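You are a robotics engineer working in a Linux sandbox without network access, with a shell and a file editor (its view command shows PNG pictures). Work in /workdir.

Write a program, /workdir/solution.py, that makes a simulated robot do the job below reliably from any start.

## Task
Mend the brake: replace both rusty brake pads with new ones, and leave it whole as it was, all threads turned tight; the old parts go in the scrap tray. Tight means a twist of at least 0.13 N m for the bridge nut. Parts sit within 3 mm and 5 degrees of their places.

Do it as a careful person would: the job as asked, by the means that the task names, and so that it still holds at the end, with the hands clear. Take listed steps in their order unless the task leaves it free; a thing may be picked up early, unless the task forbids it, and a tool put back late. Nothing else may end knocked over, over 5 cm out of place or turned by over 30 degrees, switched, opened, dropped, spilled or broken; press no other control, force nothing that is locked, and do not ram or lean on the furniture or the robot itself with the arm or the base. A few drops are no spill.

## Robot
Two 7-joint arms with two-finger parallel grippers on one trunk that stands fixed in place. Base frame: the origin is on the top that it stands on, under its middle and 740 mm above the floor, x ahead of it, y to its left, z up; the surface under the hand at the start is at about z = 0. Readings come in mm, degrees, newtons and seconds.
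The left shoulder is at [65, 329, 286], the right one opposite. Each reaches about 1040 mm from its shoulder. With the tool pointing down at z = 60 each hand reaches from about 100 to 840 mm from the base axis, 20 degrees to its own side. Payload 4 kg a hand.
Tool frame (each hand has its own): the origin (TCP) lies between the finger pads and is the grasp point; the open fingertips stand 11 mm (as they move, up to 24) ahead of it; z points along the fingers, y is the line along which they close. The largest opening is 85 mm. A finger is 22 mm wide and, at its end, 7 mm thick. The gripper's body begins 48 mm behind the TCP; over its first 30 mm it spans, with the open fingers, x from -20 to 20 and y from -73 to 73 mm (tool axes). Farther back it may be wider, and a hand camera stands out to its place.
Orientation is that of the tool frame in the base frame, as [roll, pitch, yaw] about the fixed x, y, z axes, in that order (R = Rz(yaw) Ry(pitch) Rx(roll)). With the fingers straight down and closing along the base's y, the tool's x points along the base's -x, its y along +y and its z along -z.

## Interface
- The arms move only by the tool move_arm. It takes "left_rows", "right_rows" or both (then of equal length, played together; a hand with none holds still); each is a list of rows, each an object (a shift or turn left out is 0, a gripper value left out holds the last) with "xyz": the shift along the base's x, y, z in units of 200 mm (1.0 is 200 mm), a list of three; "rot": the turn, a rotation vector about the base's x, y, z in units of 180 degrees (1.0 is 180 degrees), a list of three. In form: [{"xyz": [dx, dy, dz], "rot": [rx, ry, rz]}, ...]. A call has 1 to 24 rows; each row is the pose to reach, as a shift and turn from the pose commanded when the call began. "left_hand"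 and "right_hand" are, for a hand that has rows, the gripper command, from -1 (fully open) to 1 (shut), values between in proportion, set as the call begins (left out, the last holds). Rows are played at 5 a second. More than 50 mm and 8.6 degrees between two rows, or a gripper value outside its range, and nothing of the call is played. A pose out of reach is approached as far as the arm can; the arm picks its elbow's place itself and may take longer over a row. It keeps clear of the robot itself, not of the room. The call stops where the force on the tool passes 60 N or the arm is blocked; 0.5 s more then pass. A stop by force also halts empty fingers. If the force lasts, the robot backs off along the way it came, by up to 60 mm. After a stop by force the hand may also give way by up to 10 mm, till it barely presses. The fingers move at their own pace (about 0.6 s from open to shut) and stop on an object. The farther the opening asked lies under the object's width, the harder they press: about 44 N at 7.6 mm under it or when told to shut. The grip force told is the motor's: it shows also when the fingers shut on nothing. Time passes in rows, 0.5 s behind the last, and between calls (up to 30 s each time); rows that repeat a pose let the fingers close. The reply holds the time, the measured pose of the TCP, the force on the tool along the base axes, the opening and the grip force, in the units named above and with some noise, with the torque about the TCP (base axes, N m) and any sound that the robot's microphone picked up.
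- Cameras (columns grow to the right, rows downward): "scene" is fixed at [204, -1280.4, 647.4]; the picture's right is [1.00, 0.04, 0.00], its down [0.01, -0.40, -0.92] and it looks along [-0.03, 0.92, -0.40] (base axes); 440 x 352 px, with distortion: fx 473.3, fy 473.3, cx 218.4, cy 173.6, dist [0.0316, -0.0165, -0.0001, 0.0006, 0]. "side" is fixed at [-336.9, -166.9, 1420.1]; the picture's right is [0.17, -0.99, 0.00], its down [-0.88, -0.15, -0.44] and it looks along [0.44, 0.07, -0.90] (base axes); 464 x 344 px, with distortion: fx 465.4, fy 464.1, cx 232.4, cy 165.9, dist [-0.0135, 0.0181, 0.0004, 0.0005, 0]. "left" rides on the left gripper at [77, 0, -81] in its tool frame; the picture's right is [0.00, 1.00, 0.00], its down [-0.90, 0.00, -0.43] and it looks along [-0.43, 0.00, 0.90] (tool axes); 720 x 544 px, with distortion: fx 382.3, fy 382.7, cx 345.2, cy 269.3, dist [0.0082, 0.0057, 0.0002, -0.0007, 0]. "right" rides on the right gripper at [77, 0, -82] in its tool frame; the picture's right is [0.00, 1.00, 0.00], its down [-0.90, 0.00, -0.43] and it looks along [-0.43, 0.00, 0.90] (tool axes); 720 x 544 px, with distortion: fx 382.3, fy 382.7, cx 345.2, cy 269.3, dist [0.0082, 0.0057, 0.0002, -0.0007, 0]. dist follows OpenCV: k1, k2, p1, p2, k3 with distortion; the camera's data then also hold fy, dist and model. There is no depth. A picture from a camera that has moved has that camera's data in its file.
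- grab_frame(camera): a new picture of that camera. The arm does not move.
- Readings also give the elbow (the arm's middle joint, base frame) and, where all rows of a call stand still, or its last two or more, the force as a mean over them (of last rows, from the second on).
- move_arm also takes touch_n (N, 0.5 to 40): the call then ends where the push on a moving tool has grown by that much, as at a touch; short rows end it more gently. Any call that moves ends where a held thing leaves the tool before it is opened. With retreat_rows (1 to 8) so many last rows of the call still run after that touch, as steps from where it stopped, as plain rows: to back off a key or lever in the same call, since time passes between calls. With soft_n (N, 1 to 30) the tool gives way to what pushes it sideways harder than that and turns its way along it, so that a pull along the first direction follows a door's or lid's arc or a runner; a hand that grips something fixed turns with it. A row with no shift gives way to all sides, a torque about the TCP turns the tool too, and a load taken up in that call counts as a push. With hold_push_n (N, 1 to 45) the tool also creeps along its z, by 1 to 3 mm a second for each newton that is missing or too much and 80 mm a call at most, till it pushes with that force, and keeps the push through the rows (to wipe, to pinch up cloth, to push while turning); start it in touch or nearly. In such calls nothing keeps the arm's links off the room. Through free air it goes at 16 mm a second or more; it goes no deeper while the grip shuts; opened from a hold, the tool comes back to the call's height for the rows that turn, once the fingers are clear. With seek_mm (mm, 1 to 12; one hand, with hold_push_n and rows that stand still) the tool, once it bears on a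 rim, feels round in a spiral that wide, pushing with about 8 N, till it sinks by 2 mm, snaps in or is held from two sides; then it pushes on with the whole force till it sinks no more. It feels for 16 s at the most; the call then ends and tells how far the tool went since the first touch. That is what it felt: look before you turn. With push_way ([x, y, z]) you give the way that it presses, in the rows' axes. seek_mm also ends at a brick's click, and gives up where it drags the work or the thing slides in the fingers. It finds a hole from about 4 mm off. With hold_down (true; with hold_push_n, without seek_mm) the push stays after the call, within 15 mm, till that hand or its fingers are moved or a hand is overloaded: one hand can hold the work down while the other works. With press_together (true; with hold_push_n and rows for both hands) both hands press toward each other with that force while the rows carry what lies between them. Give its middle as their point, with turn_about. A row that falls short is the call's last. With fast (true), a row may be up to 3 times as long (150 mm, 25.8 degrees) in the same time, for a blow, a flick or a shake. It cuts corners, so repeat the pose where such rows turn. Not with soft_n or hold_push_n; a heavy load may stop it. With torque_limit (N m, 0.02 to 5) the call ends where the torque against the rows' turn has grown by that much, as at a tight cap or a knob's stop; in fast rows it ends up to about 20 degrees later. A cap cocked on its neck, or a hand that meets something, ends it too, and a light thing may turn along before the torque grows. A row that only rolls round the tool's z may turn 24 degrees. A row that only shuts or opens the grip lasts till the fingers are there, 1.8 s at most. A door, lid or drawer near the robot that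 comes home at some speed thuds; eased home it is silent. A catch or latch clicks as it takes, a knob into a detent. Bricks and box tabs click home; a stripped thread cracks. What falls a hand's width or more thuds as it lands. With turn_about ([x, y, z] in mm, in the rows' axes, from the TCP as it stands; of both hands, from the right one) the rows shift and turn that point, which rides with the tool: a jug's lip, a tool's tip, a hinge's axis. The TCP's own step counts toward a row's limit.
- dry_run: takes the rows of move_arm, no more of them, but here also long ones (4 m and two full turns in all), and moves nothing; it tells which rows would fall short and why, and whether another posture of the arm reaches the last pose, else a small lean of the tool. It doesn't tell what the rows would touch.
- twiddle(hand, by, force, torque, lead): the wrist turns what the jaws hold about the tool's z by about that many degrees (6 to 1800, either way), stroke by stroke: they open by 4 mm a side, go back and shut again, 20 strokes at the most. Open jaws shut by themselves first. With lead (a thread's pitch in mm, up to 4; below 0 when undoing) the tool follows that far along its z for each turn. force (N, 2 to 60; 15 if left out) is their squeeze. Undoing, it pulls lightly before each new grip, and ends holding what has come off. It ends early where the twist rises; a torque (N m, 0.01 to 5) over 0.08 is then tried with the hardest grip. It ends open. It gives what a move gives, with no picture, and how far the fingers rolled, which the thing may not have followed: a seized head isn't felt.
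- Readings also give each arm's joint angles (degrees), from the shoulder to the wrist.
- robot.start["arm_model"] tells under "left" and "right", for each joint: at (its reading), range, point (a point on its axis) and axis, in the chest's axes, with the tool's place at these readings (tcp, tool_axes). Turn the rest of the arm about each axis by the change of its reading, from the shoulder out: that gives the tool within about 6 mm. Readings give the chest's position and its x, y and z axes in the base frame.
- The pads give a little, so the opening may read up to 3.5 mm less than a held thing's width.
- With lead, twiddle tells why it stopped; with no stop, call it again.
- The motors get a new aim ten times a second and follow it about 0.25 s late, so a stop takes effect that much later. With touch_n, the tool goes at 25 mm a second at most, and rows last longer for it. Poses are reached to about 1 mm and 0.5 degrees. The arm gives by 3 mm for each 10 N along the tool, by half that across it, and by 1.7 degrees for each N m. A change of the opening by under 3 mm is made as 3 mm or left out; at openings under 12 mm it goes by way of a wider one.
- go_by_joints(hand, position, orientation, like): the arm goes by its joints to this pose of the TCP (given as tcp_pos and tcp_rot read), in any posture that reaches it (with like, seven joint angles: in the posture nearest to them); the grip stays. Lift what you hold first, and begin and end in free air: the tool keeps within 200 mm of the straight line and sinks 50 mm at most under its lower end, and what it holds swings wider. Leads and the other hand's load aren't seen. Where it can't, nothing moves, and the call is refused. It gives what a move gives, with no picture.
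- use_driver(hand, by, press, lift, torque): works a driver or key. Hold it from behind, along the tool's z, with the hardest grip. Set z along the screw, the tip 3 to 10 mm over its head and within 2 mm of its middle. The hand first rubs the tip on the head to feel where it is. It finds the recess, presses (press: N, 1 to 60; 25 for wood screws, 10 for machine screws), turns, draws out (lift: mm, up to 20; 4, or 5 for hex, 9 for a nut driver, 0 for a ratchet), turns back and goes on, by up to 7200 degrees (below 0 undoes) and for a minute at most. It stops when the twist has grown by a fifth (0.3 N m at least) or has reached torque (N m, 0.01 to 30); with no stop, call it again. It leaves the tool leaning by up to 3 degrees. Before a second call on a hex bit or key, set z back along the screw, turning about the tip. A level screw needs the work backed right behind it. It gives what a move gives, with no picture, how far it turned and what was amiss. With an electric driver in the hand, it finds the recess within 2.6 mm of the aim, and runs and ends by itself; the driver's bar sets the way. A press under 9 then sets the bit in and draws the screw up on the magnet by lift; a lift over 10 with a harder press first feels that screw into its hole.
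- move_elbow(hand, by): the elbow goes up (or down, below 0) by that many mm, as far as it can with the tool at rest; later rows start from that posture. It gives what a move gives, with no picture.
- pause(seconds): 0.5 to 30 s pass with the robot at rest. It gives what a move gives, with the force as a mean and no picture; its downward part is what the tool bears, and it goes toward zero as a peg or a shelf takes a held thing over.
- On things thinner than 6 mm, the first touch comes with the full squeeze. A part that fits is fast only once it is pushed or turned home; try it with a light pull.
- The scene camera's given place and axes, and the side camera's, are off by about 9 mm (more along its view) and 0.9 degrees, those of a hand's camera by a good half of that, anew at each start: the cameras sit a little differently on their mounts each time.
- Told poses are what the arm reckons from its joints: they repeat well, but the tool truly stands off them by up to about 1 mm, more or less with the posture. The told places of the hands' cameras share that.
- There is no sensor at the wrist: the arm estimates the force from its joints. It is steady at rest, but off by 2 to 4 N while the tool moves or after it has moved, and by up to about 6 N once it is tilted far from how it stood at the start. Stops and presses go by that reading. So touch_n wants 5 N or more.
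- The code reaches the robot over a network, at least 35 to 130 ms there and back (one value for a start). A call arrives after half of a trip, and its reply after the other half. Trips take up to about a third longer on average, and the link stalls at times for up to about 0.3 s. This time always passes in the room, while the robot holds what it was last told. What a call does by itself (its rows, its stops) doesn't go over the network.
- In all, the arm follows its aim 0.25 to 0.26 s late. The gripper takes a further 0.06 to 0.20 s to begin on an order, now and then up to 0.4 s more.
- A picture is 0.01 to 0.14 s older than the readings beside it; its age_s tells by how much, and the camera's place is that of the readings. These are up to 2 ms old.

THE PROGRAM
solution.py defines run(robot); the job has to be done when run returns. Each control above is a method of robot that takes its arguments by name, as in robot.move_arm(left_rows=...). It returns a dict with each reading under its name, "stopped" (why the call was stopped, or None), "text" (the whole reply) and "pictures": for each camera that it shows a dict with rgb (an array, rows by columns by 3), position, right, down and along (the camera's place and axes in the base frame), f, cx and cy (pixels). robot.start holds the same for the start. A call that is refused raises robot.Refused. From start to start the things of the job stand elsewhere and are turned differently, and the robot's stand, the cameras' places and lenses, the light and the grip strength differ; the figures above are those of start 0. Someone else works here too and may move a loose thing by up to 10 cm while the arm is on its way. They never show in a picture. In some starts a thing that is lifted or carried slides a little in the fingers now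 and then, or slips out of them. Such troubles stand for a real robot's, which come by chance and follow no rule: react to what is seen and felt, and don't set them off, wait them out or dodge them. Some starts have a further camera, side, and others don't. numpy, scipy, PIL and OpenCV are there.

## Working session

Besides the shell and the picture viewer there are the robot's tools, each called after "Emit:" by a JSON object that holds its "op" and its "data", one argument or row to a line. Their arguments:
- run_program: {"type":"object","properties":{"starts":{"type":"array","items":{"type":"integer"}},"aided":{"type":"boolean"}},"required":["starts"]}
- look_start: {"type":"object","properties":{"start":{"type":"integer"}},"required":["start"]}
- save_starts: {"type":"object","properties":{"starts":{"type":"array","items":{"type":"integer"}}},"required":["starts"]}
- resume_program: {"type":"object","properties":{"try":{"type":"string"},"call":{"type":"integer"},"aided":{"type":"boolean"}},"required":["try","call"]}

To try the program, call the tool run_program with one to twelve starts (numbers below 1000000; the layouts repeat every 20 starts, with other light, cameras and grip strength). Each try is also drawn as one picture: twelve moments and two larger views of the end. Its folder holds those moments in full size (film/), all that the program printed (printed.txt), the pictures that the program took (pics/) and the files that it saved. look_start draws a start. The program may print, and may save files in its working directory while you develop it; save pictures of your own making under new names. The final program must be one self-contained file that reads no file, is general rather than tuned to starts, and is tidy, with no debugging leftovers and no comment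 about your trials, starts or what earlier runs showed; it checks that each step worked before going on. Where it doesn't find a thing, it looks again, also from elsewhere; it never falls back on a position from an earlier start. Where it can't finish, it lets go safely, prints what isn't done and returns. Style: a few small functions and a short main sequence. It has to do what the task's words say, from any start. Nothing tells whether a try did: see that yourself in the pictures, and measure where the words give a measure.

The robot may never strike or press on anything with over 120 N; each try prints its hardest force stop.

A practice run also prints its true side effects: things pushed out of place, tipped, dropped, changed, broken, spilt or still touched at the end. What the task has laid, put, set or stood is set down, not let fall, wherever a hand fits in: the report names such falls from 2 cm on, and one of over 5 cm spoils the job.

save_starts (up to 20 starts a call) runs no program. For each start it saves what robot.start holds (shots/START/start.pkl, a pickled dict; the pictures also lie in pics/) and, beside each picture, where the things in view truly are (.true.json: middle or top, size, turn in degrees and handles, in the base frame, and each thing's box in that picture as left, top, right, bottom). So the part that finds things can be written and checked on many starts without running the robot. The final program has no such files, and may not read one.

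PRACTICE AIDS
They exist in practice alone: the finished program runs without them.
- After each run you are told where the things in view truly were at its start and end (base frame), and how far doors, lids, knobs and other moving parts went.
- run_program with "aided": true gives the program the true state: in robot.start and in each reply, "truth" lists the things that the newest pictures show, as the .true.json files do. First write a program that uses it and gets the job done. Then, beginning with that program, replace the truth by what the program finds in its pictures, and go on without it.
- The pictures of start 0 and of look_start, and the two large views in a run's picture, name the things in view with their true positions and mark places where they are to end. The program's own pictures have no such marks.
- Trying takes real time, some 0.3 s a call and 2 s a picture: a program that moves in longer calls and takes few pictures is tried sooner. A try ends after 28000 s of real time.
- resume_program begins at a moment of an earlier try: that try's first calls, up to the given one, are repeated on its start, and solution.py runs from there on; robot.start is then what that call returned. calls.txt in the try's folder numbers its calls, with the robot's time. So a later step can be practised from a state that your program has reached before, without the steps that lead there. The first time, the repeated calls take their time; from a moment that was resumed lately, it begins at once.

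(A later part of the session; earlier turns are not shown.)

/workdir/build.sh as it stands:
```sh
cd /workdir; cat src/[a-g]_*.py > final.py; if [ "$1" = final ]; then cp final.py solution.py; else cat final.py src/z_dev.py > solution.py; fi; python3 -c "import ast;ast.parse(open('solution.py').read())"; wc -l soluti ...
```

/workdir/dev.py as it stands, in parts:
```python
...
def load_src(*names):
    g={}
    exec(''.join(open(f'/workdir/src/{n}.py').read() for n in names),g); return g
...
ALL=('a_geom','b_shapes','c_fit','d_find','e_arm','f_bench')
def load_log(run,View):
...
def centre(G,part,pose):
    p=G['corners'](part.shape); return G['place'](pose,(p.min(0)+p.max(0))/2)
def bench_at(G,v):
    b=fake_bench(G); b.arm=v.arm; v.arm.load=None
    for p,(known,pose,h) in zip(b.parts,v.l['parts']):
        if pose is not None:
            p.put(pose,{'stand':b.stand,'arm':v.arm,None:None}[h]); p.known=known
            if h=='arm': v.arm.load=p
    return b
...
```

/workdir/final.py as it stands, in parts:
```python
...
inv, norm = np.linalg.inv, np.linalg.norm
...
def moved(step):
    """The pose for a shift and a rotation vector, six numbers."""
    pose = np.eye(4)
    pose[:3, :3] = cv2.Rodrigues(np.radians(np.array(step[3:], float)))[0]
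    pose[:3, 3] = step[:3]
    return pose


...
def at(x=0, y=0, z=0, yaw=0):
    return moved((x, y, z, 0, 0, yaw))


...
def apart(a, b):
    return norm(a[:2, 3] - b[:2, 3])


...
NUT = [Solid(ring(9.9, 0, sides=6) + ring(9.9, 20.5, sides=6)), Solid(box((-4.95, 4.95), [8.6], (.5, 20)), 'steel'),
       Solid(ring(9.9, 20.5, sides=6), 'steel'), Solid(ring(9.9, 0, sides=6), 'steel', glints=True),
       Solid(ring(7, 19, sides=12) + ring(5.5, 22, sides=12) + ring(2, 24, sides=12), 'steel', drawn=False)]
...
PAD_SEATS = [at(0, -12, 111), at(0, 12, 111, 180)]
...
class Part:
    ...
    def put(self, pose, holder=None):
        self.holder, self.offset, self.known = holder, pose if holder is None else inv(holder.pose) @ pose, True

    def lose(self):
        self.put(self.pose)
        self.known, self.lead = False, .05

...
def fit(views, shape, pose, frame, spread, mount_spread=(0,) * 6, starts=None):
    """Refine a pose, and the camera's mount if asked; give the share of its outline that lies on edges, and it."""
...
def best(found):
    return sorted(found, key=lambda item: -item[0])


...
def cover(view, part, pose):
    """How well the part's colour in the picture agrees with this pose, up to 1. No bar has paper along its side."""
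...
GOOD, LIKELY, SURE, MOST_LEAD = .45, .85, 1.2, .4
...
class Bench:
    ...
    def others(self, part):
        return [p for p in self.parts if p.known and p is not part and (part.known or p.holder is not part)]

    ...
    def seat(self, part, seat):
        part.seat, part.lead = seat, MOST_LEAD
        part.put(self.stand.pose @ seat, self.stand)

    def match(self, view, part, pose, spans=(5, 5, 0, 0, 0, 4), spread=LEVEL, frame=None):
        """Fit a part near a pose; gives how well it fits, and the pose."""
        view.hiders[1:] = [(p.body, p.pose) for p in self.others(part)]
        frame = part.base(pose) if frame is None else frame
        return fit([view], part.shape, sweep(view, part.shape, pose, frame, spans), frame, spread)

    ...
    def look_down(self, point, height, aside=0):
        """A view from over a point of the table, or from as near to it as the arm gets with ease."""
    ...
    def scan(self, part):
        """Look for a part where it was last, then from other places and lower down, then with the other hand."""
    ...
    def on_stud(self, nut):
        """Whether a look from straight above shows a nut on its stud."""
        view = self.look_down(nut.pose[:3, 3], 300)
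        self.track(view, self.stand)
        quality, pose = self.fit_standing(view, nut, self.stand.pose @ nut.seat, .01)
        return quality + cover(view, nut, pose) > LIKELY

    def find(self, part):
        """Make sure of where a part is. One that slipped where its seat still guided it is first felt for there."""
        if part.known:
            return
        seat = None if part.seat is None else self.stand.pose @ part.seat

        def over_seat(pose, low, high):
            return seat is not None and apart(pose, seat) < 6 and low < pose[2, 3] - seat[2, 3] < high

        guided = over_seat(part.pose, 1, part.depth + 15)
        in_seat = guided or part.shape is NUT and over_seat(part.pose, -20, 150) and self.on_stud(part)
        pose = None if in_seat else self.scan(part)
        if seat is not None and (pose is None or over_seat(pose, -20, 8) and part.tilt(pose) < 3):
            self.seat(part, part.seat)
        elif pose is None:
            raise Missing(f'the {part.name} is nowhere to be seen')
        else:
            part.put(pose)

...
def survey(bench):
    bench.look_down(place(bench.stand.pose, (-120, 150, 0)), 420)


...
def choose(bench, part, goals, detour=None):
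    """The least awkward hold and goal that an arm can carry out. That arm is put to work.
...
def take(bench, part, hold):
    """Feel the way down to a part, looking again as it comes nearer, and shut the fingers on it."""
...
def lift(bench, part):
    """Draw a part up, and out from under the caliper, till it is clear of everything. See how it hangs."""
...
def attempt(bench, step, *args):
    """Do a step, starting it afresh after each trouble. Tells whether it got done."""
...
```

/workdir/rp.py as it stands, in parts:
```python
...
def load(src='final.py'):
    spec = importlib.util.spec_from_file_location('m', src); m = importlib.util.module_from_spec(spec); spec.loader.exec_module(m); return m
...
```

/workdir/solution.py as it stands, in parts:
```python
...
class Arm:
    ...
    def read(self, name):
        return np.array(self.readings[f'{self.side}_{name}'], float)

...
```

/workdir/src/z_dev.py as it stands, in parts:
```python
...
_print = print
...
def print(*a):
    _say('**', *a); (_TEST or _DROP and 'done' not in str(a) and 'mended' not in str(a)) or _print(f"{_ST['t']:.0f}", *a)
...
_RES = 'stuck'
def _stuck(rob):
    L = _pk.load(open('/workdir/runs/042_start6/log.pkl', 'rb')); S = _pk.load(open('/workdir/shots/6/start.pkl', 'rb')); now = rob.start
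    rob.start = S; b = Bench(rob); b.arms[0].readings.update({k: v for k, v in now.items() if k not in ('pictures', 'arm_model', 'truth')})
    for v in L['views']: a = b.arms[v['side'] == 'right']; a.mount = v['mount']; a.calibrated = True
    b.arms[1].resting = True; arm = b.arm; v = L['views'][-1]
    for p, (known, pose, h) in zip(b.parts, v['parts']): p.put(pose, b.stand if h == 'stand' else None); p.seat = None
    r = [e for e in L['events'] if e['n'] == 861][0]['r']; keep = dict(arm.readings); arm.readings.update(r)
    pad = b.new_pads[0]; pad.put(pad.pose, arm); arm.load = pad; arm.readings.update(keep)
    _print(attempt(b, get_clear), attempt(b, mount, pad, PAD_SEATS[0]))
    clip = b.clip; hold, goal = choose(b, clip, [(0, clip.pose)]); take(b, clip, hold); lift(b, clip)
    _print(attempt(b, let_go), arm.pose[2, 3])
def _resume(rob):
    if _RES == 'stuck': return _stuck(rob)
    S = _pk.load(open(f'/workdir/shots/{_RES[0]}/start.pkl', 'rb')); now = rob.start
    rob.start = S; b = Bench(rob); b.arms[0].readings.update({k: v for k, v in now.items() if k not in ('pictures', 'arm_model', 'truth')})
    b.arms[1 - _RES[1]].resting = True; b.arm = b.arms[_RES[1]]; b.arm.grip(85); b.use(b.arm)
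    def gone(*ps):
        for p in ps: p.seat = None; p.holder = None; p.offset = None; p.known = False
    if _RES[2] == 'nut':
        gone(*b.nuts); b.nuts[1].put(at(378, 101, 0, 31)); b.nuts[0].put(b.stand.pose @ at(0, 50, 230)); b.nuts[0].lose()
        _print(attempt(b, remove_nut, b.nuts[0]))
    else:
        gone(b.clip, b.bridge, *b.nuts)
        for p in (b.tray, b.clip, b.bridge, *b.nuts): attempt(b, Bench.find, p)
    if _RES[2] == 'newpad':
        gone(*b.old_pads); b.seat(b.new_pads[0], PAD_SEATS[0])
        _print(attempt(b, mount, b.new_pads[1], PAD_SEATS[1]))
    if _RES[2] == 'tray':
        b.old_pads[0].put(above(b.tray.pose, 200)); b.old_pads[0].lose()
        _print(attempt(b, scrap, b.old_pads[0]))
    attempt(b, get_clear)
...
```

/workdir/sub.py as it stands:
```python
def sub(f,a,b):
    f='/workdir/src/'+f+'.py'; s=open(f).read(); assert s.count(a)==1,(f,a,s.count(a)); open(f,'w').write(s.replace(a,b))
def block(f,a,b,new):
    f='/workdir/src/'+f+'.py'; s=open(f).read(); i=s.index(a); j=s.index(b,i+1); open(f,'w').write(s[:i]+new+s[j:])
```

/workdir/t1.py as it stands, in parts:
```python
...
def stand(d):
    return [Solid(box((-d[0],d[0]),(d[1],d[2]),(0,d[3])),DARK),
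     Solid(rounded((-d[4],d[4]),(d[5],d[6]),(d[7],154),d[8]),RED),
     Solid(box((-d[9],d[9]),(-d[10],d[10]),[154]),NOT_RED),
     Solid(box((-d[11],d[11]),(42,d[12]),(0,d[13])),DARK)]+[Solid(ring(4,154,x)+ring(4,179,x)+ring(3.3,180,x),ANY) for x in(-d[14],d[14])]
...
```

View /workdir/v/o.png

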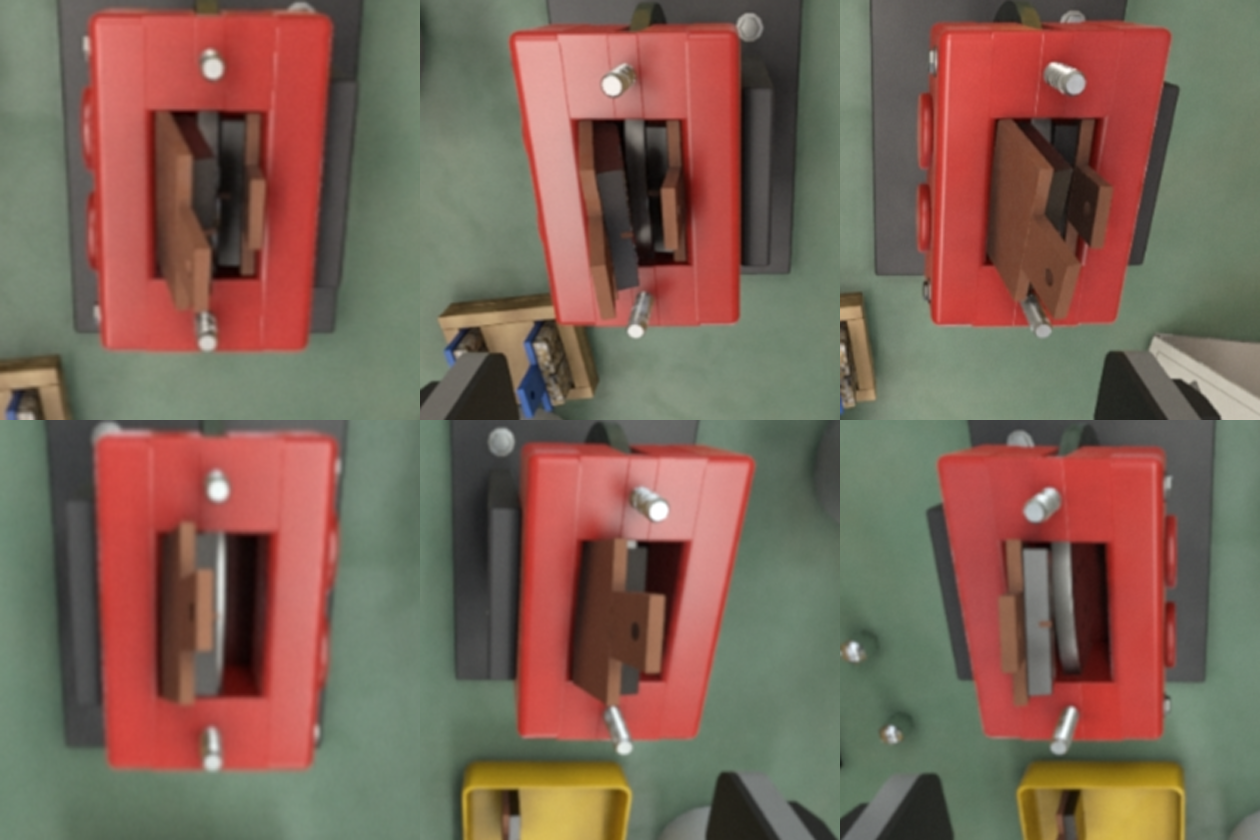

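```bash
cd /workdir; cat > t42.py <<'E'
from dev import *
import re,time,itertools
from multiprocessing import Pool
G=load_src(*ALL); inv=np.linalg.inv; at,moved,place,fit,cover,best=[G[k] for k in 'at moved place fit cover best'.split()]
def in_window(self,views,pad,seat):
    roughs=[]
    for rise,roll,pitch in [(0,0,0),*itertools.product((18,32),(0,-12,-28),(-18,0,18))]:
        pose=self.stand.pose@seat@moved((0,2*(rise>0),34+rise,roll,pitch,0))@at(z=-34)
        middle=pose@at(z=34)
        starts=[self.match(v,pad,pose,(6,6,0,0,0,0),(4,4,4,4,4,2),middle)[1] for v in views]
        q,p=fit(views,pad.shape,pose,middle,(5,5,10,10,10,3),starts=starts)
        roughs.append((q+np.mean([cover(v,pad,p) for v in views]),p))
    return best(roughs)
def job(a):
    run,n1,n2,k=a; L,V=load_log(run,G['View']); vs=[V[n1],V[n2]]; b=bench_at(G,vs[1]); pad=b.parts[k]; pad.known=False
    if not vs[1].l['truth']: return
    t=time.process_time(); S=b.stand.pose; y=(inv(S)@pad.pose)[1,3]; seat=G['PAD_SEATS'][int(y>0)]
    r=in_window(b,vs,pad,seat); s,p=r[0]; c=centre(G,pad,p)
    T=[x for x in vs[1].l['truth'] if x['name']==('rusty brake pad' if k<8 else 'new brake pad')]
    T=[x for x in T if not any(np.linalg.norm(centre(G,o,o.pose)-x['centre'])<6 for o in b.others(pad) if o.name==pad.name)]
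    x=min(T,key=lambda x:np.linalg.norm(c-x['centre'])) if T else None
    return f"{run} {n1} score {s:.2f} 2nd {r[1][0]:.2f} rel {G['step_of'](inv(S@seat)@p).round(0)} | "+(f"err {(c-x['centre']).round(1)} true z {x['centre'][2]} tilt {x['tilt']}" if x else 'not in view')+f" cpu {time.process_time()-t:.0f}"
jobs=[]
for f in sorted(glob.glob('runs/0[1-4]*_start*/log.pkl')):
    run=f.split('/')[1]
    if int(run[:3])<15: continue
    try: L=pickle.load(open(f,'rb')); W=L['views']
    except Exception: continue
    last=None;cnt={}
    for u,w in zip(W,W[1:]):
        if w['truth'] and u['side']==w['side'] and abs(u['T'][2,3]-290)<3 and abs(w['T'][2,3]-290)<3 and w['parts'][0][1] is not None and 80<np.linalg.norm((u['T']-w['T'])[:2,3])<120:
            S=w['parts'][0][1]; mid=(inv(S)@((u['T']+w['T'])/2))[:2,3]
            if np.linalg.norm(mid)>70: continue
            for k in range(6,10):
                known,pose,h=w['parts'][k]
                if not known and pose is not None and np.linalg.norm((inv(S)@pose)[:2,3])<60:
                    key=(k,round(pose[2,3],1)); cnt[key]=cnt.get(key,0)+1
                    if cnt[key]<=2: jobs.append((run,u['n'],w['n'],k))
print(len(jobs),os.cpu_count())
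with Pool(4) as P:
    for r in P.imap(job,jobs[-40:]): print(r)
E
OMP_NUM_THREADS=1 timeout 500 python3 t42.py
```

```text
34 2
016_start13 243 score 0.33 2nd 0.31 rel [-9.  7. 18.  5. 19. -0.] | err [27.1 -7.6  0.2] true z 161.0 tilt 90 cpu 3
016_start13 270 score 0.34 2nd 0.32 rel [ -5.  -7.  23. -15.  13.   1.] | err [26.2 -9.9  5.1] true z 161.0 tilt 90 cpu 3
018_start23 489 score 0.44 2nd 0.39 rel [-4. -4.  0. -5.  4.  0.] | err [ -2.9 -52.9 107. ] true z 38.0 tilt 90 cpu 2
018_start23 533 score 0.38 2nd 0.38 rel [-3. -2.  0. -4.  3. -0.] | err [ -4.3 -53.  107.3] true z 38.0 tilt 90 cpu 2
018_start23 756 score 0.44 2nd 0.40 rel [  7.  -3.  21. -11.  -3.  -2.] | err [ -6.6 -45.6 127.5] true z 38.0 tilt 90 cpu 2
018_start23 821 score 0.37 2nd 0.37 rel [-4. -2.  1. -6.  3. -0.] | err [ -4.5 -52.8 107.1] true z 38.0 tilt 90 cpu 2
018_start23 1137 score 0.60 2nd 0.53 rel [ -0.   1. -15.   1.  -0.   0.] | err [ -2.7 -51.8  91.5] true z 38.0 tilt 90 cpu 3
018_start23 1181 score 0.41 2nd 0.39 rel [ -3.  -2.  24. -10.  17.   1.] | err [ -6.6 -44.1 129.1] true z 38.0 tilt 90 cpu 2
018_start23 1277 score 0.42 2nd 0.40 rel [-0. -2. -1. -4. -1.  0.] | err [ -3.5 -52.2 106.1] true z 38.0 tilt 90 cpu 2
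018_start23 1280 score 0.40 2nd 0.39 rel [ -1.  -2.  24. -10.  13.  -0.] | err [ -7.4 -45.  129.5] true z 38.0 tilt 90 cpu 2
018_start23 1653 score 0.59 2nd 0.36 rel [  1.   3. -25.   6.  -1.  -0.] | err [ -2.  -50.5  82. ] true z 38.0 tilt 90 cpu 2
018_start24 301 score 0.37 2nd 0.35 rel [  7.   4.  41.   1. -13.   1.] | err [ -8.9 -16.    4.7] true z 181.0 tilt 30 cpu 2
018_start24 304 score 0.39 2nd 0.37 rel [  7.   4.  42.   0. -12.   0.] | err [ -8.6 -16.    5.1] true z 181.0 tilt 30 cpu 2
018_start24 1164 score 0.52 2nd 0.51 rel [ -1.  -4.  17. -14.   1.  -1.] | err [-10.9 -12.5 -12.4] true z 174.0 tilt 41 cpu 2
018_start24 1167 score 0.55 2nd 0.51 rel [ -6.  -3.  31. -16.  12.   0.] | err [ -8.2 -11.5  -0.1] true z 174.0 tilt 41 cpu 2
042_start17 593 score 0.45 2nd 0.44 rel [ -6.  -6.  11. -11.  10.   2.] | err [28.8 -8.2 -5.5] true z 161.0 tilt 90 cpu 2
042_start3 244 score 0.55 2nd 0.52 rel [  6.   2.  42.  -3. -11.   2.] | err [-8.3 -8.1 14.8] true z 172.0 tilt 68 cpu 2
042_start3 405 score 1.32 2nd 0.98 rel [ 0.  1.  0. -0.  0.  0.] | err [-0.4 -0.1  0.4] true z 145.0 tilt 0 cpu 2
042_start3 408 score 1.32 2nd 0.98 rel [-0.  1.  1. -0.  0. -0.] | err [-0.9 -0.6  1.3] true z 145.0 tilt 0 cpu 2
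042_start9 460 score 0.71 2nd 0.60 rel [ 6. -3. 18. -9. -2. -0.] | err [  5.6 -43.3 120.5] true z 42.0 tilt 0 cpu 2
042_start9 470 score 1.25 2nd 0.80 rel [-0.  0.  1. -0. -0. -0.] | err [ 10.9 -44.6 103.6] true z 42.0 tilt 0 cpu 2
042_start9 685 score 0.45 2nd 0.42 rel [ 5.  7. 22.  3.  0. -1.] | err [  0.3 -62.1 124.8] true z 42.0 tilt 0 cpu 2
042_start9 688 score 0.44 2nd 0.42 rel [ 4.  7. 21.  3.  1. -0.] | err [ -0.1 -61.7 123.8] true z 42.0 tilt 0 cpu 2
042_start9 1089 score 0.58 2nd 0.42 rel [-0.  2. 12.  4. -0. -0.] | err [ -6.5 -61.9 114.7] true z 42.0 tilt 0 cpu 2
042_start9 1092 score 0.57 2nd 0.45 rel [-1.  2. 11.  4.  0. -0.] | err [ -6.9 -61.4 113.7] true z 42.0 tilt 0 cpu 2
043_start14 241 score 0.61 2nd 0.59 rel [ -4.  -3.  25. -16.  14.  -1.] | err [-10.   -3.7  -7.8] true z 175.0 tilt 31 cpu 2
043_start14 369 score 1.46 2nd 1.03 rel [ 1.  2.  1. -0.  1. -0.] | err [-0.5 -0.   0.2] true z 145.0 tilt 0 cpu 2
043_start14 372 score 1.36 2nd 1.03 rel [ 1.  1. -0. -0.  1. -0.] | err [-0.1  0.3 -0.8] true z 145.0 tilt 0 cpu 3
043_start14 748 score 1.68 2nd 0.95 rel [  3.   0.  33. -11. -15.  -2.] | err [ 0.4 -0.3 -0.4] true z 176.0 tilt 19 cpu 2
043_start14 751 score 1.65 2nd 1.11 rel [  3.   0.  33. -11. -15.  -2.] | err [ 0.2 -0.6  0.1] true z 176.0 tilt 19 cpu 3
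043_start6 241 score 1.47 2nd 1.31 rel [ 1.  0.  1. -1.  0.  0.] | err [0.1 0.2 0.7] true z 145.0 tilt 0 cpu 3
043_start6 244 score 1.49 2nd 1.26 rel [ 1.  0.  1. -0. -0.  0.] | err [0.3 0.4 0.4] true z 145.0 tilt 0 cpu 3
043_start6 619 score 1.29 2nd 1.12 rel [ -5.  -2.  34. -13.  17.   2.] | err [-0.8  1.3  1.3] true z 176.0 tilt 19 cpu 2
043_start6 631 score 1.61 2nd 0.87 rel [ -3.  -1.  33. -12.  15.   1.] | err [ 0.1 -0.2 -0. ] true z 176.0 tilt 19 cpu 2
```

```bash
cd /workdir; python3 - <<'E'
from sub import *
sub('f_bench','''    def find(self, part):
''','''    def in_window(self, pad):
        """The pose of a pad that fell back into the caliper, home or cocked, if two views show it there."""
        views, found = [self.look_down(self.stand.pose[:3, 3], 290, side) for side in (50, -50)], []
        for step in [(0,) * 6, *itertools.product([0], [2], (18, 32), (0, -12, -28), (-18, 0, 18), [0])]:
            middle = self.stand.pose @ pad.seat @ at(z=34) @ moved(step)
            pose = middle @ at(z=-34)
            starts = [self.match(view, pad, pose, (6, 6, 0, 0, 0, 0), (4, 4, 4, 4, 4, 2), middle)[1] for view in views]
            quality, pose = fit(views, pad.shape, pose, middle, (5, 5, 10, 10, 10, 3), starts=starts)
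            found.append((quality + np.mean([cover(view, pad, pose) for view in views]), pose))
        score, pose = best(found)[0]
        return pose if score > SURE - .1 else None

    def find(self, part):
''')
sub('f_bench','''        guided = over_seat(part.pose, 1, part.depth + 15)
        in_seat = guided or part.shape is NUT and over_seat(part.pose, -20, 150) and self.on_stud(part)
        pose = None if in_seat else self.scan(part)
''','''        guided, pose = over_seat(part.pose, 1, part.depth + 15), None
        in_seat = guided or part.shape is NUT and over_seat(part.pose, -20, 150) and self.on_stud(part)
        if not in_seat and part in self.old_pads + self.new_pads and seat is not None and apart(part.pose, seat) < 40:
            pose = self.in_window(part)
        if not in_seat and pose is None:
            pose = self.scan(part)
''')
block('z_dev','def _stuck(rob):','def _resume(rob):','''def _stuck(rob):
    L = _pk.load(open('/workdir/runs/043_start6/log.pkl', 'rb')); S = _pk.load(open('/workdir/shots/6/start.pkl', 'rb')); now = rob.start
    rob.start = S; b = Bench(rob); b.arms[0].readings.update({k: v for k, v in now.items() if k not in ('pictures', 'arm_model', 'truth')})
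    for v in L['views']: a = b.arms[v['side'] == 'right']; a.mount = v['mount']; a.calibrated = True
    b.arms[0].resting = True; arm = b.arm = b.arms[1]; v = [v for v in L['views'] if v['n'] > 608][0]
    for p, (known, pose, h) in zip(b.parts, v['parts']):
        p.put(pose, b.stand if h == 'stand' else None); p.seat = None; known or p.lose()
    pad = b.old_pads[0]; pad.seat = PAD_SEATS[0]; b.seat(b.old_pads[1], PAD_SEATS[1])
    _print(attempt(b, get_clear), attempt(b, scrap, pad))
    nut = b.bridge; survey(b); hold, goal = choose(b, nut, [(0, nut.pose)]); take(b, nut, hold); lift(b, nut)
    _print(attempt(b, let_go), b.arm.pose[2, 3])
''')
E
sh build.sh; awk 'length>120{print FILENAME": "FNR": "$0}' final.py
```

```text
1725 solution.py
```

Emit:
{"op": "resume_program", "data": {
  "try": "043_start6",
  "call": 608,
  "aided": true
}}

```text
start 6: the program ran to its end; ended at 1511 s after 56 calls; force stops 0; side effects: none; picture: runs/045_start6/film.png
truly, at the start (base frame, mm): new brake pad middle [49.0, -226.0, 42.0], turned -84.0 degrees; new brake pad middle [105.0, -220.0, 42.0], turned -84.0 degrees; pad retainer clip middle [200.0, -50.0, 164.0], turned -90.0 degrees; black caliper bridge middle [200.0, -50.0, 162.0], turned -90.0 degrees; bridge nut middle [200.0, -3.0, 180.0], turned -90.0 degrees; bridge nut middle [200.0, -97.0, 180.0], turned -90.0 degrees; rusty brake pad middle [188.0, -50.0, 145.0], turned -90.0 degrees; rusty brake pad middle [212.0, -50.0, 145.0], turned 90.0 degrees; scrap top [210.0, 220.0, 4.0], turned -90.0 degrees; brake stand middle [205.0, -50.0, 90.0], turned -90.0 degrees; brake leaflet middle [414.0, -434.0, 133.0], turned -96.0 degrees
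truly, at the end (base frame, mm): new brake pad middle [49.0, -226.0, 42.0], turned -84.0 degrees; new brake pad middle [105.0, -220.0, 42.0], turned -84.0 degrees; pad retainer clip middle [500.0, 89.0, 10.0], turned -90.0 degrees; black caliper bridge middle [439.0, 80.0, 6.0], turned -90.0 degrees; bridge nut middle [381.0, 29.0, 12.0], turned 120.0 degrees; bridge nut middle [370.0, 109.0, 12.0], turned 60.0 degrees; rusty brake pad middle [233.0, 186.0, 38.0], turned -90.0 degrees; rusty brake pad middle [211.0, -50.0, 145.0], turned 90.0 degrees; scrap top [210.0, 220.0, 4.0], turned -90.0 degrees; brake stand middle [205.0, -50.0, 90.0], turned -90.0 degrees; scrap tray middle [210.0, 220.0, 18.0], turned -90.0 degrees; black spin-on filter middle [550.0, 370.0, 41.0], turned -90.0 degrees
True True
True 76.5
```

```bash
cd /workdir; grep -v "search" runs/045_start6/trace.txt | cut -c1-140 | head -14; sed -i "s/^_TEST = .*/_TEST = None/" src/z_dev.py; sh build.sh final; awk 'length>120{print FILENAME": "FNR}' solution.py; python3 - <<'E'
import ast,re
s=open('solution.py').read(); t=ast.parse(s)
names=[n.name for n in ast.walk(t) if isinstance(n,(ast.FunctionDef,ast.ClassDef))]
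print('unused',[n for n in set(names) if len(re.findall(r'\b'+n+r'\b',s))<2])
E
grep -n "truth\|pickle\|open(" solution.py; cp solution.py solution_046.py; rm -rf src_v5; cp -r src src_v5; diff solution_038.py solution.py | grep -c "^[<>]"; md5sum solution.py
```

```text
0 #0 ===== get_clear cpu 1
1436 #4 ===== scrap rusty pad cpu 1
1448 #13 choose right rusty pad w5 rest0>0 lean 19>0 twist 49 18 [ -3 -13 144] [-235   34    4] cpu 6
1450 #15   fit rusty pad z320 q0.70 lead 0.40 err [ 0.4 -0.2  0.2] -0.1 TILT 19
1455 #18   fit rusty pad z250 q0.86 lead 0.40 err [ 0.2 -0.2  0.2] 0.1 TILT 19
1461 #23   took rusty pad 4.8 [-2.6  0.5 -0.3]
1465 #26   load rusty pad q0.74 [-0.3 -0.1 -0.  -0.   0.4  0.1] err [ 0.4 -0.3  0.5] 0.2 TILT 19
1468 #28   load rusty pad q0.88 [ 1.8 -0.  -0.2 -0.  -1.8 -0. ] err [ 0.  -0.6  0.8] 0.2
1468 #28   fit scrap tray z135 q0.90 lead 0.00 err [ 0.  -0.3 -0.2] 0.3
1474 #34   fit scrap tray z127 q0.87 lead 0.00 err [ 0.1 -0.5 -0.3] 0.3
1474 #34   fit rusty pad z127 q0.88 lead 0.40 err [-0.1 -1.2 -0.2] 0.6
1481 #39 choose right bridge w22 rest0>0 lean 0>0 twist 44 44 [-129  240    0] [-129  240    0] cpu 8
1484 #41   fit bridge z136 q0.62 lead 0.00 err [ 0.2  0.3 -0. ] 0.4
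1488 #44   fit bridge z66 q0.65 lead 0.00 err [-0.   0.1  0.1] 0.4
1549 solution.py
unused ['run']
96
6b58ce4fce3f70aa6e3ba2f03e6116bb  solution.py
```

Emit:
{"op": "run_program", "data": {
  "starts": [71,72,73,74,75,76,77,78,79,80,81,82]
}}

```text
start 71: the program ran to its end; ended at 992 s after 529 calls; force stops 0; side effects: none; picture: runs/046_start71/film.png
truly, at the start (base frame, mm): new brake pad middle [248.0, -293.0, 42.0], turned -92.0 degrees; new brake pad middle [304.0, -295.0, 42.0], turned -92.0 degrees; pad retainer clip middle [200.0, -100.0, 164.0], turned -90.0 degrees; black caliper bridge middle [200.0, -100.0, 162.0], turned -90.0 degrees; bridge nut middle [200.0, -53.0, 180.0], turned -90.0 degrees; bridge nut middle [200.0, -147.0, 180.0], turned -90.0 degrees; rusty brake pad middle [188.0, -100.0, 145.0], turned -90.0 degrees; rusty brake pad middle [212.0, -100.0, 145.0], turned 90.0 degrees; scrap top [210.0, 170.0, 4.0], turned -90.0 degrees; brake leaflet middle [478.0, -418.0, 133.0], turned -89.0 degrees; slotted pad block middle [276.0, -294.0, 11.0], turned -92.0 degrees; brake stand middle [205.0, -100.0, 90.0], turned -90.0 degrees
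truly, at the end (base frame, mm): new brake pad middle [212.0, -97.0, 145.0], turned 90.0 degrees; new brake pad middle [188.0, -98.0, 145.0], turned -90.0 degrees; pad retainer clip middle [200.0, -98.0, 164.0], turned -90.0 degrees; black caliper bridge middle [200.0, -98.0, 162.0], turned -90.0 degrees; bridge nut middle [201.0, -51.0, 180.0], turned -174.0 degrees; bridge nut middle [200.0, -145.0, 180.0], turned -179.0 degrees; rusty brake pad middle [233.0, 134.0, 38.0], turned -90.0 degrees; rusty brake pad middle [233.0, 205.0, 38.0], turned 89.0 degrees; scrap top [210.0, 170.0, 4.0], turned -90.0 degrees
the brake is mended

start 72: the program ran to its end; ended at 958 s after 525 calls; force stops 0; side effects: none; picture: runs/046_start72/film.png
truly, at the start (base frame, mm): new brake pad middle [270.0, -241.0, 42.0], turned -104.0 degrees; new brake pad middle [325.0, -255.0, 42.0], turned -104.0 degrees; pad retainer clip middle [200.0, -50.0, 164.0], turned -90.0 degrees; black caliper bridge middle [200.0, -50.0, 162.0], turned -90.0 degrees; bridge nut middle [200.0, -3.0, 180.0], turned -90.0 degrees; bridge nut middle [200.0, -97.0, 180.0], turned -90.0 degrees; rusty brake pad middle [188.0, -50.0, 145.0], turned -90.0 degrees; rusty brake pad middle [212.0, -50.0, 145.0], turned 90.0 degrees; scrap top [210.0, 220.0, 4.0], turned -90.0 degrees; brake leaflet middle [504.0, -451.0, 133.0], turned -90.0 degrees; slotted pad block middle [298.0, -248.0, 11.0], turned -104.0 degrees; brake stand middle [205.0, -50.0, 90.0], turned -90.0 degrees; scrap tray middle [210.0, 220.0, 18.0], turned -90.0 degrees
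truly, at the end (base frame, mm): new brake pad middle [189.0, -48.0, 145.0], turned -90.0 degrees; new brake pad middle [212.0, -48.0, 145.0], turned 90.0 degrees; pad retainer clip middle [200.0, -49.0, 164.0], turned -90.0 degrees; black caliper bridge middle [201.0, -48.0, 162.0], turned -90.0 degrees; bridge nut middle [201.0, -1.0, 180.0], turned -175.0 degrees; bridge nut middle [201.0, -95.0, 180.0], turned -177.0 degrees; rusty brake pad middle [233.0, 184.0, 38.0], turned -90.0 degrees; rusty brake pad middle [234.0, 253.0, 38.0], turned 90.0 degrees; scrap top [210.0, 220.0, 4.0], turned -90.0 degrees
the brake is mended

start 73: the program ran to its end; ended at 1356 s after 733 calls; force stops 0; side effects: none; picture: runs/046_start73/film.png
truly, at the start (base frame, mm): new brake pad middle [180.0, -322.0, 42.0], turned -111.0 degrees; new brake pad middle [232.0, -343.0, 42.0], turned -111.0 degrees; pad retainer clip middle [150.0, -100.0, 164.0], turned -90.0 degrees; black caliper bridge middle [150.0, -100.0, 162.0], turned -90.0 degrees; bridge nut middle [150.0, -53.0, 180.0], turned -90.0 degrees; bridge nut middle [150.0, -147.0, 180.0], turned -90.0 degrees; rusty brake pad middle [138.0, -100.0, 145.0], turned -90.0 degrees; rusty brake pad middle [162.0, -100.0, 145.0], turned 90.0 degrees; scrap top [160.0, 170.0, 4.0], turned -90.0 degrees; brake leaflet middle [435.0, -503.0, 133.0], turned -85.0 degrees; brake stand middle [155.0, -100.0, 90.0], turned -90.0 degrees; slotted pad block middle [206.0, -333.0, 11.0], turned -111.0 degrees
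truly, at the end (base frame, mm): new brake pad middle [162.0, -101.0, 145.0], turned 89.0 degrees; new brake pad middle [139.0, -101.0, 145.0], turned -90.0 degrees; pad retainer clip middle [150.0, -101.0, 164.0], turned -90.0 degrees; black caliper bridge middle [150.0, -102.0, 162.0], turned -90.0 degrees; bridge nut middle [150.0, -54.0, 180.0], turned -125.0 degrees; bridge nut middle [150.0, -148.0, 180.0], turned -11.0 degrees; rusty brake pad middle [184.0, 135.0, 38.0], turned -90.0 degrees; rusty brake pad middle [187.0, 205.0, 38.0], turned 90.0 degrees; scrap top [160.0, 170.0, 4.0], turned -90.0 degrees
the new pad slipped out of the fingers
the bridge nut slipped out of the fingers
the bridge nut does not lie as it did
the brake is mended

start 74: the program ran to its end; ended at 1064 s after 599 calls; force stops 0; side effects: none; picture: runs/046_start74/film.png
truly, at the start (base frame, mm): new brake pad middle [94.0, -185.0, 42.0], turned -52.0 degrees; new brake pad middle [138.0, -151.0, 42.0], turned -52.0 degrees; pad retainer clip middle [200.0, 50.0, 164.0], turned -90.0 degrees; black caliper bridge middle [200.0, 50.0, 162.0], turned -90.0 degrees; bridge nut middle [200.0, 97.0, 180.0], turned -90.0 degrees; bridge nut middle [200.0, 3.0, 180.0], turned -90.0 degrees; rusty brake pad middle [188.0, 50.0, 145.0], turned -90.0 degrees; rusty brake pad middle [212.0, 50.0, 145.0], turned 90.0 degrees; scrap top [210.0, 320.0, 4.0], turned -90.0 degrees; black spin-on filter middle [550.0, 470.0, 41.0], turned -90.0 degrees; caliper paint can middle [530.0, 600.0, 63.0], turned -90.0 degrees; brake leaflet middle [489.0, -233.0, 133.0], turned -92.0 degrees; brake stand middle [205.0, 50.0, 90.0], turned -90.0 degrees
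truly, at the end (base frame, mm): new brake pad middle [212.0, 50.0, 145.0], turned 90.0 degrees; new brake pad middle [189.0, 49.0, 145.0], turned -90.0 degrees; pad retainer clip middle [200.0, 49.0, 164.0], turned -90.0 degrees; black caliper bridge middle [200.0, 50.0, 162.0], turned -90.0 degrees; bridge nut middle [200.0, 97.0, 180.0], turned -40.0 degrees; bridge nut middle [200.0, 3.0, 180.0], turned 66.0 degrees; rusty brake pad middle [234.0, 282.0, 38.0], turned 90.0 degrees; rusty brake pad middle [237.0, 355.0, 38.0], turned 90.0 degrees; scrap top [210.0, 320.0, 4.0], turned -90.0 degrees; brake stand middle [205.0, 50.0, 90.0], turned -90.0 degrees
the new pad does not lie as it did
the new pad does not lie as it did
the bridge nut slipped out of the fingers
the brake is mended

start 75: the program ran to its end; ended at 957 s after 522 calls; force stops 0; side effects: none; picture: runs/046_start75/film.png
truly, at the start (base frame, mm): new brake pad middle [155.0, -284.0, 42.0], turned -88.0 degrees; new brake pad middle [210.0, -282.0, 42.0], turned -88.0 degrees; pad retainer clip middle [200.0, -50.0, 164.0], turned -90.0 degrees; black caliper bridge middle [200.0, -50.0, 162.0], turned -90.0 degrees; bridge nut middle [200.0, -3.0, 180.0], turned -90.0 degrees; bridge nut middle [200.0, -97.0, 180.0], turned -90.0 degrees; rusty brake pad middle [188.0, -50.0, 145.0], turned -90.0 degrees; rusty brake pad middle [212.0, -50.0, 145.0], turned 90.0 degrees; scrap top [210.0, 220.0, 4.0], turned -90.0 degrees; brake leaflet middle [442.0, -341.0, 133.0], turned -87.0 degrees; brake stand middle [205.0, -50.0, 90.0], turned -90.0 degrees; scrap tray middle [210.0, 220.0, 18.0], turned -90.0 degrees
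truly, at the end (base frame, mm): new brake pad middle [187.0, -50.0, 145.0], turned -89.0 degrees; new brake pad middle [210.0, -50.0, 145.0], turned 90.0 degrees; pad retainer clip middle [199.0, -51.0, 164.0], turned -90.0 degrees; black caliper bridge middle [199.0, -51.0, 162.0], turned -90.0 degrees; bridge nut middle [199.0, -3.0, 180.0], turned 66.0 degrees; bridge nut middle [199.0, -97.0, 180.0], turned 123.0 degrees; rusty brake pad middle [232.0, 182.0, 38.0], turned -90.0 degrees; rusty brake pad middle [233.0, 252.0, 38.0], turned 90.0 degrees; scrap top [210.0, 220.0, 4.0], turned -90.0 degrees
the rusty pad slipped out of the fingers
the brake is mended

start 76: the program ran to its end; ended at 979 s after 535 calls; force stops 0; side effects: none; picture: runs/046_start76/film.png
truly, at the start (base frame, mm): new brake pad middle [261.0, -297.0, 42.0], turned -105.0 degrees; new brake pad middle [316.0, -311.0, 42.0], turned -105.0 degrees; pad retainer clip middle [200.0, -50.0, 164.0], turned -90.0 degrees; black caliper bridge middle [200.0, -50.0, 162.0], turned -90.0 degrees; bridge nut middle [200.0, -3.0, 180.0], turned -90.0 degrees; bridge nut middle [200.0, -97.0, 180.0], turned -90.0 degrees; rusty brake pad middle [188.0, -50.0, 145.0], turned -90.0 degrees; rusty brake pad middle [212.0, -50.0, 145.0], turned 90.0 degrees; scrap top [210.0, 220.0, 4.0], turned -90.0 degrees; brake stand middle [205.0, -50.0, 90.0], turned -90.0 degrees; slotted pad block middle [289.0, -304.0, 11.0], turned -105.0 degrees; brake leaflet middle [480.0, -409.0, 133.0], turned -92.0 degrees
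truly, at the end (base frame, mm): new brake pad middle [212.0, -51.0, 145.0], turned 90.0 degrees; new brake pad middle [188.0, -50.0, 145.0], turned -90.0 degrees; pad retainer clip middle [200.0, -50.0, 164.0], turned -90.0 degrees; black caliper bridge middle [200.0, -50.0, 162.0], turned -90.0 degrees; bridge nut middle [200.0, -3.0, 180.0], turned -166.0 degrees; bridge nut middle [200.0, -97.0, 180.0], turned -58.0 degrees; rusty brake pad middle [233.0, 181.0, 38.0], turned -90.0 degrees; rusty brake pad middle [234.0, 251.0, 38.0], turned 90.0 degrees; scrap top [210.0, 220.0, 4.0], turned -90.0 degrees
the brake is mended

start 77: the program ran to its end; ended at 1015 s after 573 calls; force stops 0; side effects: none; picture: runs/046_start77/film.png
truly, at the start (base frame, mm): new brake pad middle [240.0, -332.0, 42.0], turned -90.0 degrees; new brake pad middle [296.0, -333.0, 42.0], turned -90.0 degrees; pad retainer clip middle [200.0, -50.0, 164.0], turned -90.0 degrees; black caliper bridge middle [200.0, -50.0, 162.0], turned -90.0 degrees; bridge nut middle [200.0, -3.0, 180.0], turned -90.0 degrees; bridge nut middle [200.0, -97.0, 180.0], turned -90.0 degrees; rusty brake pad middle [188.0, -50.0, 145.0], turned -90.0 degrees; rusty brake pad middle [212.0, -50.0, 145.0], turned 90.0 degrees; scrap top [210.0, 220.0, 4.0], turned -90.0 degrees; brake leaflet middle [511.0, -357.0, 133.0], turned -89.0 degrees; slotted pad block middle [268.0, -332.0, 11.0], turned -90.0 degrees; brake stand middle [205.0, -50.0, 90.0], turned -90.0 degrees; black spin-on filter middle [550.0, 370.0, 41.0], turned -90.0 degrees
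truly, at the end (base frame, mm): new brake pad middle [211.0, -49.0, 145.0], turned 91.0 degrees; new brake pad middle [188.0, -49.0, 145.0], turned -90.0 degrees; pad retainer clip middle [199.0, -50.0, 164.0], turned -90.0 degrees; black caliper bridge middle [199.0, -50.0, 162.0], turned -90.0 degrees; bridge nut middle [200.0, -2.0, 180.0], turned -177.0 degrees; bridge nut middle [199.0, -96.0, 180.0], turned 179.0 degrees; rusty brake pad middle [232.0, 183.0, 38.0], turned -89.0 degrees; rusty brake pad middle [234.0, 252.0, 38.0], turned 89.0 degrees; scrap top [210.0, 220.0, 4.0], turned -90.0 degrees
the brake is mended

start 78: the program ran to its end; ended at 1062 s after 565 calls; force stops 0; side effects: none; picture: runs/046_start78/film.png
truly, at the start (base frame, mm): new brake pad middle [107.0, -132.0, 42.0], turned -118.0 degrees; new brake pad middle [156.0, -158.0, 42.0], turned -118.0 degrees; pad retainer clip middle [200.0, 50.0, 164.0], turned -90.0 degrees; black caliper bridge middle [200.0, 50.0, 162.0], turned -90.0 degrees; bridge nut middle [200.0, 97.0, 180.0], turned -90.0 degrees; bridge nut middle [200.0, 3.0, 180.0], turned -90.0 degrees; rusty brake pad middle [188.0, 50.0, 145.0], turned -90.0 degrees; rusty brake pad middle [212.0, 50.0, 145.0], turned 90.0 degrees; scrap top [210.0, 320.0, 4.0], turned -90.0 degrees; brake stand middle [205.0, 50.0, 90.0], turned -90.0 degrees; black spin-on filter middle [550.0, 470.0, 41.0], turned -90.0 degrees; brake leaflet middle [484.0, -292.0, 133.0], turned -90.0 degrees; caliper paint can middle [530.0, 600.0, 63.0], turned -90.0 degrees; scrap tray middle [210.0, 320.0, 18.0], turned -90.0 degrees; slotted pad block middle [132.0, -145.0, 11.0], turned -118.0 degrees
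truly, at the end (base frame, mm): new brake pad middle [210.0, 51.0, 145.0], turned 90.0 degrees; new brake pad middle [187.0, 52.0, 145.0], turned -91.0 degrees; pad retainer clip middle [198.0, 52.0, 164.0], turned -91.0 degrees; black caliper bridge middle [199.0, 52.0, 162.0], turned -91.0 degrees; bridge nut middle [199.0, 98.0, 180.0], turned 73.0 degrees; bridge nut middle [198.0, 4.0, 180.0], turned 63.0 degrees; rusty brake pad middle [232.0, 285.0, 38.0], turned -90.0 degrees; rusty brake pad middle [234.0, 355.0, 38.0], turned 90.0 degrees; scrap top [210.0, 320.0, 4.0], turned -90.0 degrees; brake stand middle [203.0, 51.0, 90.0], turned -90.0 degrees
the clip does not lie as it did
the brake is mended

start 79: the program ran to its end; ended at 1078 s after 537 calls; force stops 0; side effects: none; picture: runs/046_start79/film.png
truly, at the start (base frame, mm): new brake pad middle [433.0, -299.0, 42.0], turned -14.0 degrees; new brake pad middle [447.0, -245.0, 42.0], turned -14.0 degrees; pad retainer clip middle [318.0, -106.0, 164.0], turned -45.0 degrees; black caliper bridge middle [318.0, -106.0, 162.0], turned -45.0 degrees; bridge nut middle [285.0, -73.0, 180.0], turned -45.0 degrees; bridge nut middle [351.0, -139.0, 180.0], turned -45.0 degrees; rusty brake pad middle [310.0, -114.0, 145.0], turned -45.0 degrees; rusty brake pad middle [326.0, -98.0, 145.0], turned 135.0 degrees; scrap top [134.0, 92.0, 4.0], turned -45.0 degrees; brake stand middle [322.0, -102.0, 90.0], turned -45.0 degrees; slotted pad block middle [440.0, -272.0, 11.0], turned -14.0 degrees; brake leaflet middle [701.0, -155.0, 133.0], turned -48.0 degrees
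truly, at the end (base frame, mm): new brake pad middle [310.0, -110.0, 145.0], turned -46.0 degrees; new brake pad middle [326.0, -93.0, 145.0], turned 134.0 degrees; pad retainer clip middle [319.0, -102.0, 164.0], turned -46.0 degrees; black caliper bridge middle [319.0, -102.0, 162.0], turned -46.0 degrees; bridge nut middle [286.0, -68.0, 180.0], turned -174.0 degrees; bridge nut middle [351.0, -135.0, 180.0], turned -167.0 degrees; rusty brake pad middle [176.0, 82.0, 38.0], turned -45.0 degrees; rusty brake pad middle [128.0, 128.0, 38.0], turned 136.0 degrees; scrap top [134.0, 92.0, 4.0], turned -45.0 degrees
the brake is mended

start 80: the program ran to its end; ended at 936 s after 512 calls; force stops 0; side effects: none; picture: runs/046_start80/film.png
truly, at the start (base frame, mm): new brake pad middle [193.0, -154.0, 42.0], turned -68.0 degrees; new brake pad middle [245.0, -133.0, 42.0], turned -68.0 degrees; pad retainer clip middle [250.0, 50.0, 164.0], turned -90.0 degrees; black caliper bridge middle [250.0, 50.0, 162.0], turned -90.0 degrees; bridge nut middle [250.0, 97.0, 180.0], turned -90.0 degrees; bridge nut middle [250.0, 3.0, 180.0], turned -90.0 degrees; rusty brake pad middle [238.0, 50.0, 145.0], turned -90.0 degrees; rusty brake pad middle [262.0, 50.0, 145.0], turned 90.0 degrees; scrap top [260.0, 320.0, 4.0], turned -90.0 degrees; brake stand middle [255.0, 50.0, 90.0], turned -90.0 degrees; black spin-on filter middle [600.0, 470.0, 41.0], turned -90.0 degrees; scrap tray middle [260.0, 320.0, 18.0], turned -90.0 degrees; caliper paint can middle [580.0, 600.0, 63.0], turned -90.0 degrees; brake leaflet middle [445.0, -350.0, 133.0], turned -93.0 degrees; slotted pad block middle [219.0, -143.0, 11.0], turned -68.0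 degrees
truly, at the end (base frame, mm): new brake pad middle [237.0, 49.0, 145.0], turned -90.0 degrees; new brake pad middle [262.0, 49.0, 145.0], turned 90.0 degrees; pad retainer clip middle [250.0, 49.0, 164.0], turned -90.0 degrees; black caliper bridge middle [250.0, 49.0, 162.0], turned -90.0 degrees; bridge nut middle [249.0, 96.0, 180.0], turned 145.0 degrees; bridge nut middle [249.0, 2.0, 180.0], turned 131.0 degrees; rusty brake pad middle [284.0, 354.0, 38.0], turned -90.0 degrees; rusty brake pad middle [286.0, 284.0, 38.0], turned 90.0 degrees; scrap top [260.0, 320.0, 4.0], turned -90.0 degrees; brake stand middle [254.0, 49.0, 90.0], turned -90.0 degrees
the brake is mended

start 81: the program ran to its end; ended at 1188 s after 645 calls; force stops 0; side effects: none; picture: runs/046_start81/film.png
truly, at the start (base frame, mm): new brake pad middle [229.0, -332.0, 42.0], turned -112.0 degrees; new brake pad middle [281.0, -353.0, 42.0], turned -112.0 degrees; pad retainer clip middle [150.0, -100.0, 164.0], turned -90.0 degrees; black caliper bridge middle [150.0, -100.0, 162.0], turned -90.0 degrees; bridge nut middle [150.0, -53.0, 180.0], turned -90.0 degrees; bridge nut middle [150.0, -147.0, 180.0], turned -90.0 degrees; rusty brake pad middle [138.0, -100.0, 145.0], turned -90.0 degrees; rusty brake pad middle [162.0, -100.0, 145.0], turned 90.0 degrees; scrap top [160.0, 170.0, 4.0], turned -90.0 degrees; brake leaflet middle [463.0, -495.0, 133.0], turned -89.0 degrees; brake stand middle [155.0, -100.0, 90.0], turned -90.0 degrees
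truly, at the end (base frame, mm): new brake pad middle [140.0, -98.0, 145.0], turned -91.0 degrees; new brake pad middle [164.0, -98.0, 145.0], turned 89.0 degrees; pad retainer clip middle [151.0, -97.0, 164.0], turned -91.0 degrees; black caliper bridge middle [151.0, -97.0, 162.0], turned -91.0 degrees; bridge nut middle [152.0, -50.0, 180.0], turned -155.0 degrees; bridge nut middle [151.0, -144.0, 180.0], turned 168.0 degrees; rusty brake pad middle [183.0, 135.0, 38.0], turned -90.0 degrees; rusty brake pad middle [182.0, 205.0, 38.0], turned 89.0 degrees; scrap top [160.0, 170.0, 4.0], turned -90.0 degrees
the bridge nut slipped out of the fingers
the bridge nut does not lie as it did
the brake is mended

start 82: the program ran to its end; ended at 1001 s after 546 calls; force stops 0; side effects: none; picture: runs/046_start82/film.png
truly, at the start (base frame, mm): new brake pad middle [194.0, -163.0, 42.0], turned -84.0 degrees; new brake pad middle [250.0, -157.0, 42.0], turned -84.0 degrees; pad retainer clip middle [250.0, 100.0, 164.0], turned -90.0 degrees; black caliper bridge middle [250.0, 100.0, 162.0], turned -90.0 degrees; bridge nut middle [250.0, 147.0, 180.0], turned -90.0 degrees; bridge nut middle [250.0, 53.0, 180.0], turned -90.0 degrees; rusty brake pad middle [238.0, 100.0, 145.0], turned -90.0 degrees; rusty brake pad middle [262.0, 100.0, 145.0], turned 90.0 degrees; scrap top [260.0, 370.0, 4.0], turned -90.0 degrees; brake stand middle [255.0, 100.0, 90.0], turned -90.0 degrees; brake leaflet middle [526.0, -142.0, 133.0], turned -83.0 degrees; scrap tray middle [260.0, 370.0, 18.0], turned -90.0 degrees; black spin-on filter middle [600.0, 520.0, 41.0], turned -90.0 degrees; slotted pad block middle [222.0, -160.0, 11.0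], turned -84.0 degrees; caliper paint can middle [580.0, 650.0, 63.0], turned -90.0 degrees
truly, at the end (base frame, mm): new brake pad middle [261.0, 102.0, 145.0], turned 90.0 degrees; new brake pad middle [236.0, 102.0, 145.0], turned -90.0 degrees; pad retainer clip middle [249.0, 101.0, 164.0], turned -90.0 degrees; black caliper bridge middle [249.0, 102.0, 162.0], turned -90.0 degrees; bridge nut middle [249.0, 149.0, 180.0], turned 88.0 degrees; bridge nut middle [248.0, 55.0, 180.0], turned -166.0 degrees; rusty brake pad middle [281.0, 405.0, 38.0], turned 90.0 degrees; rusty brake pad middle [284.0, 339.0, 38.0], turned 90.0 degrees; scrap top [260.0, 370.0, 4.0], turned -90.0 degrees; brake stand middle [253.0, 102.0, 90.0], turned -90.0 degrees
the bridge does not lie as it did
the brake is mended
```

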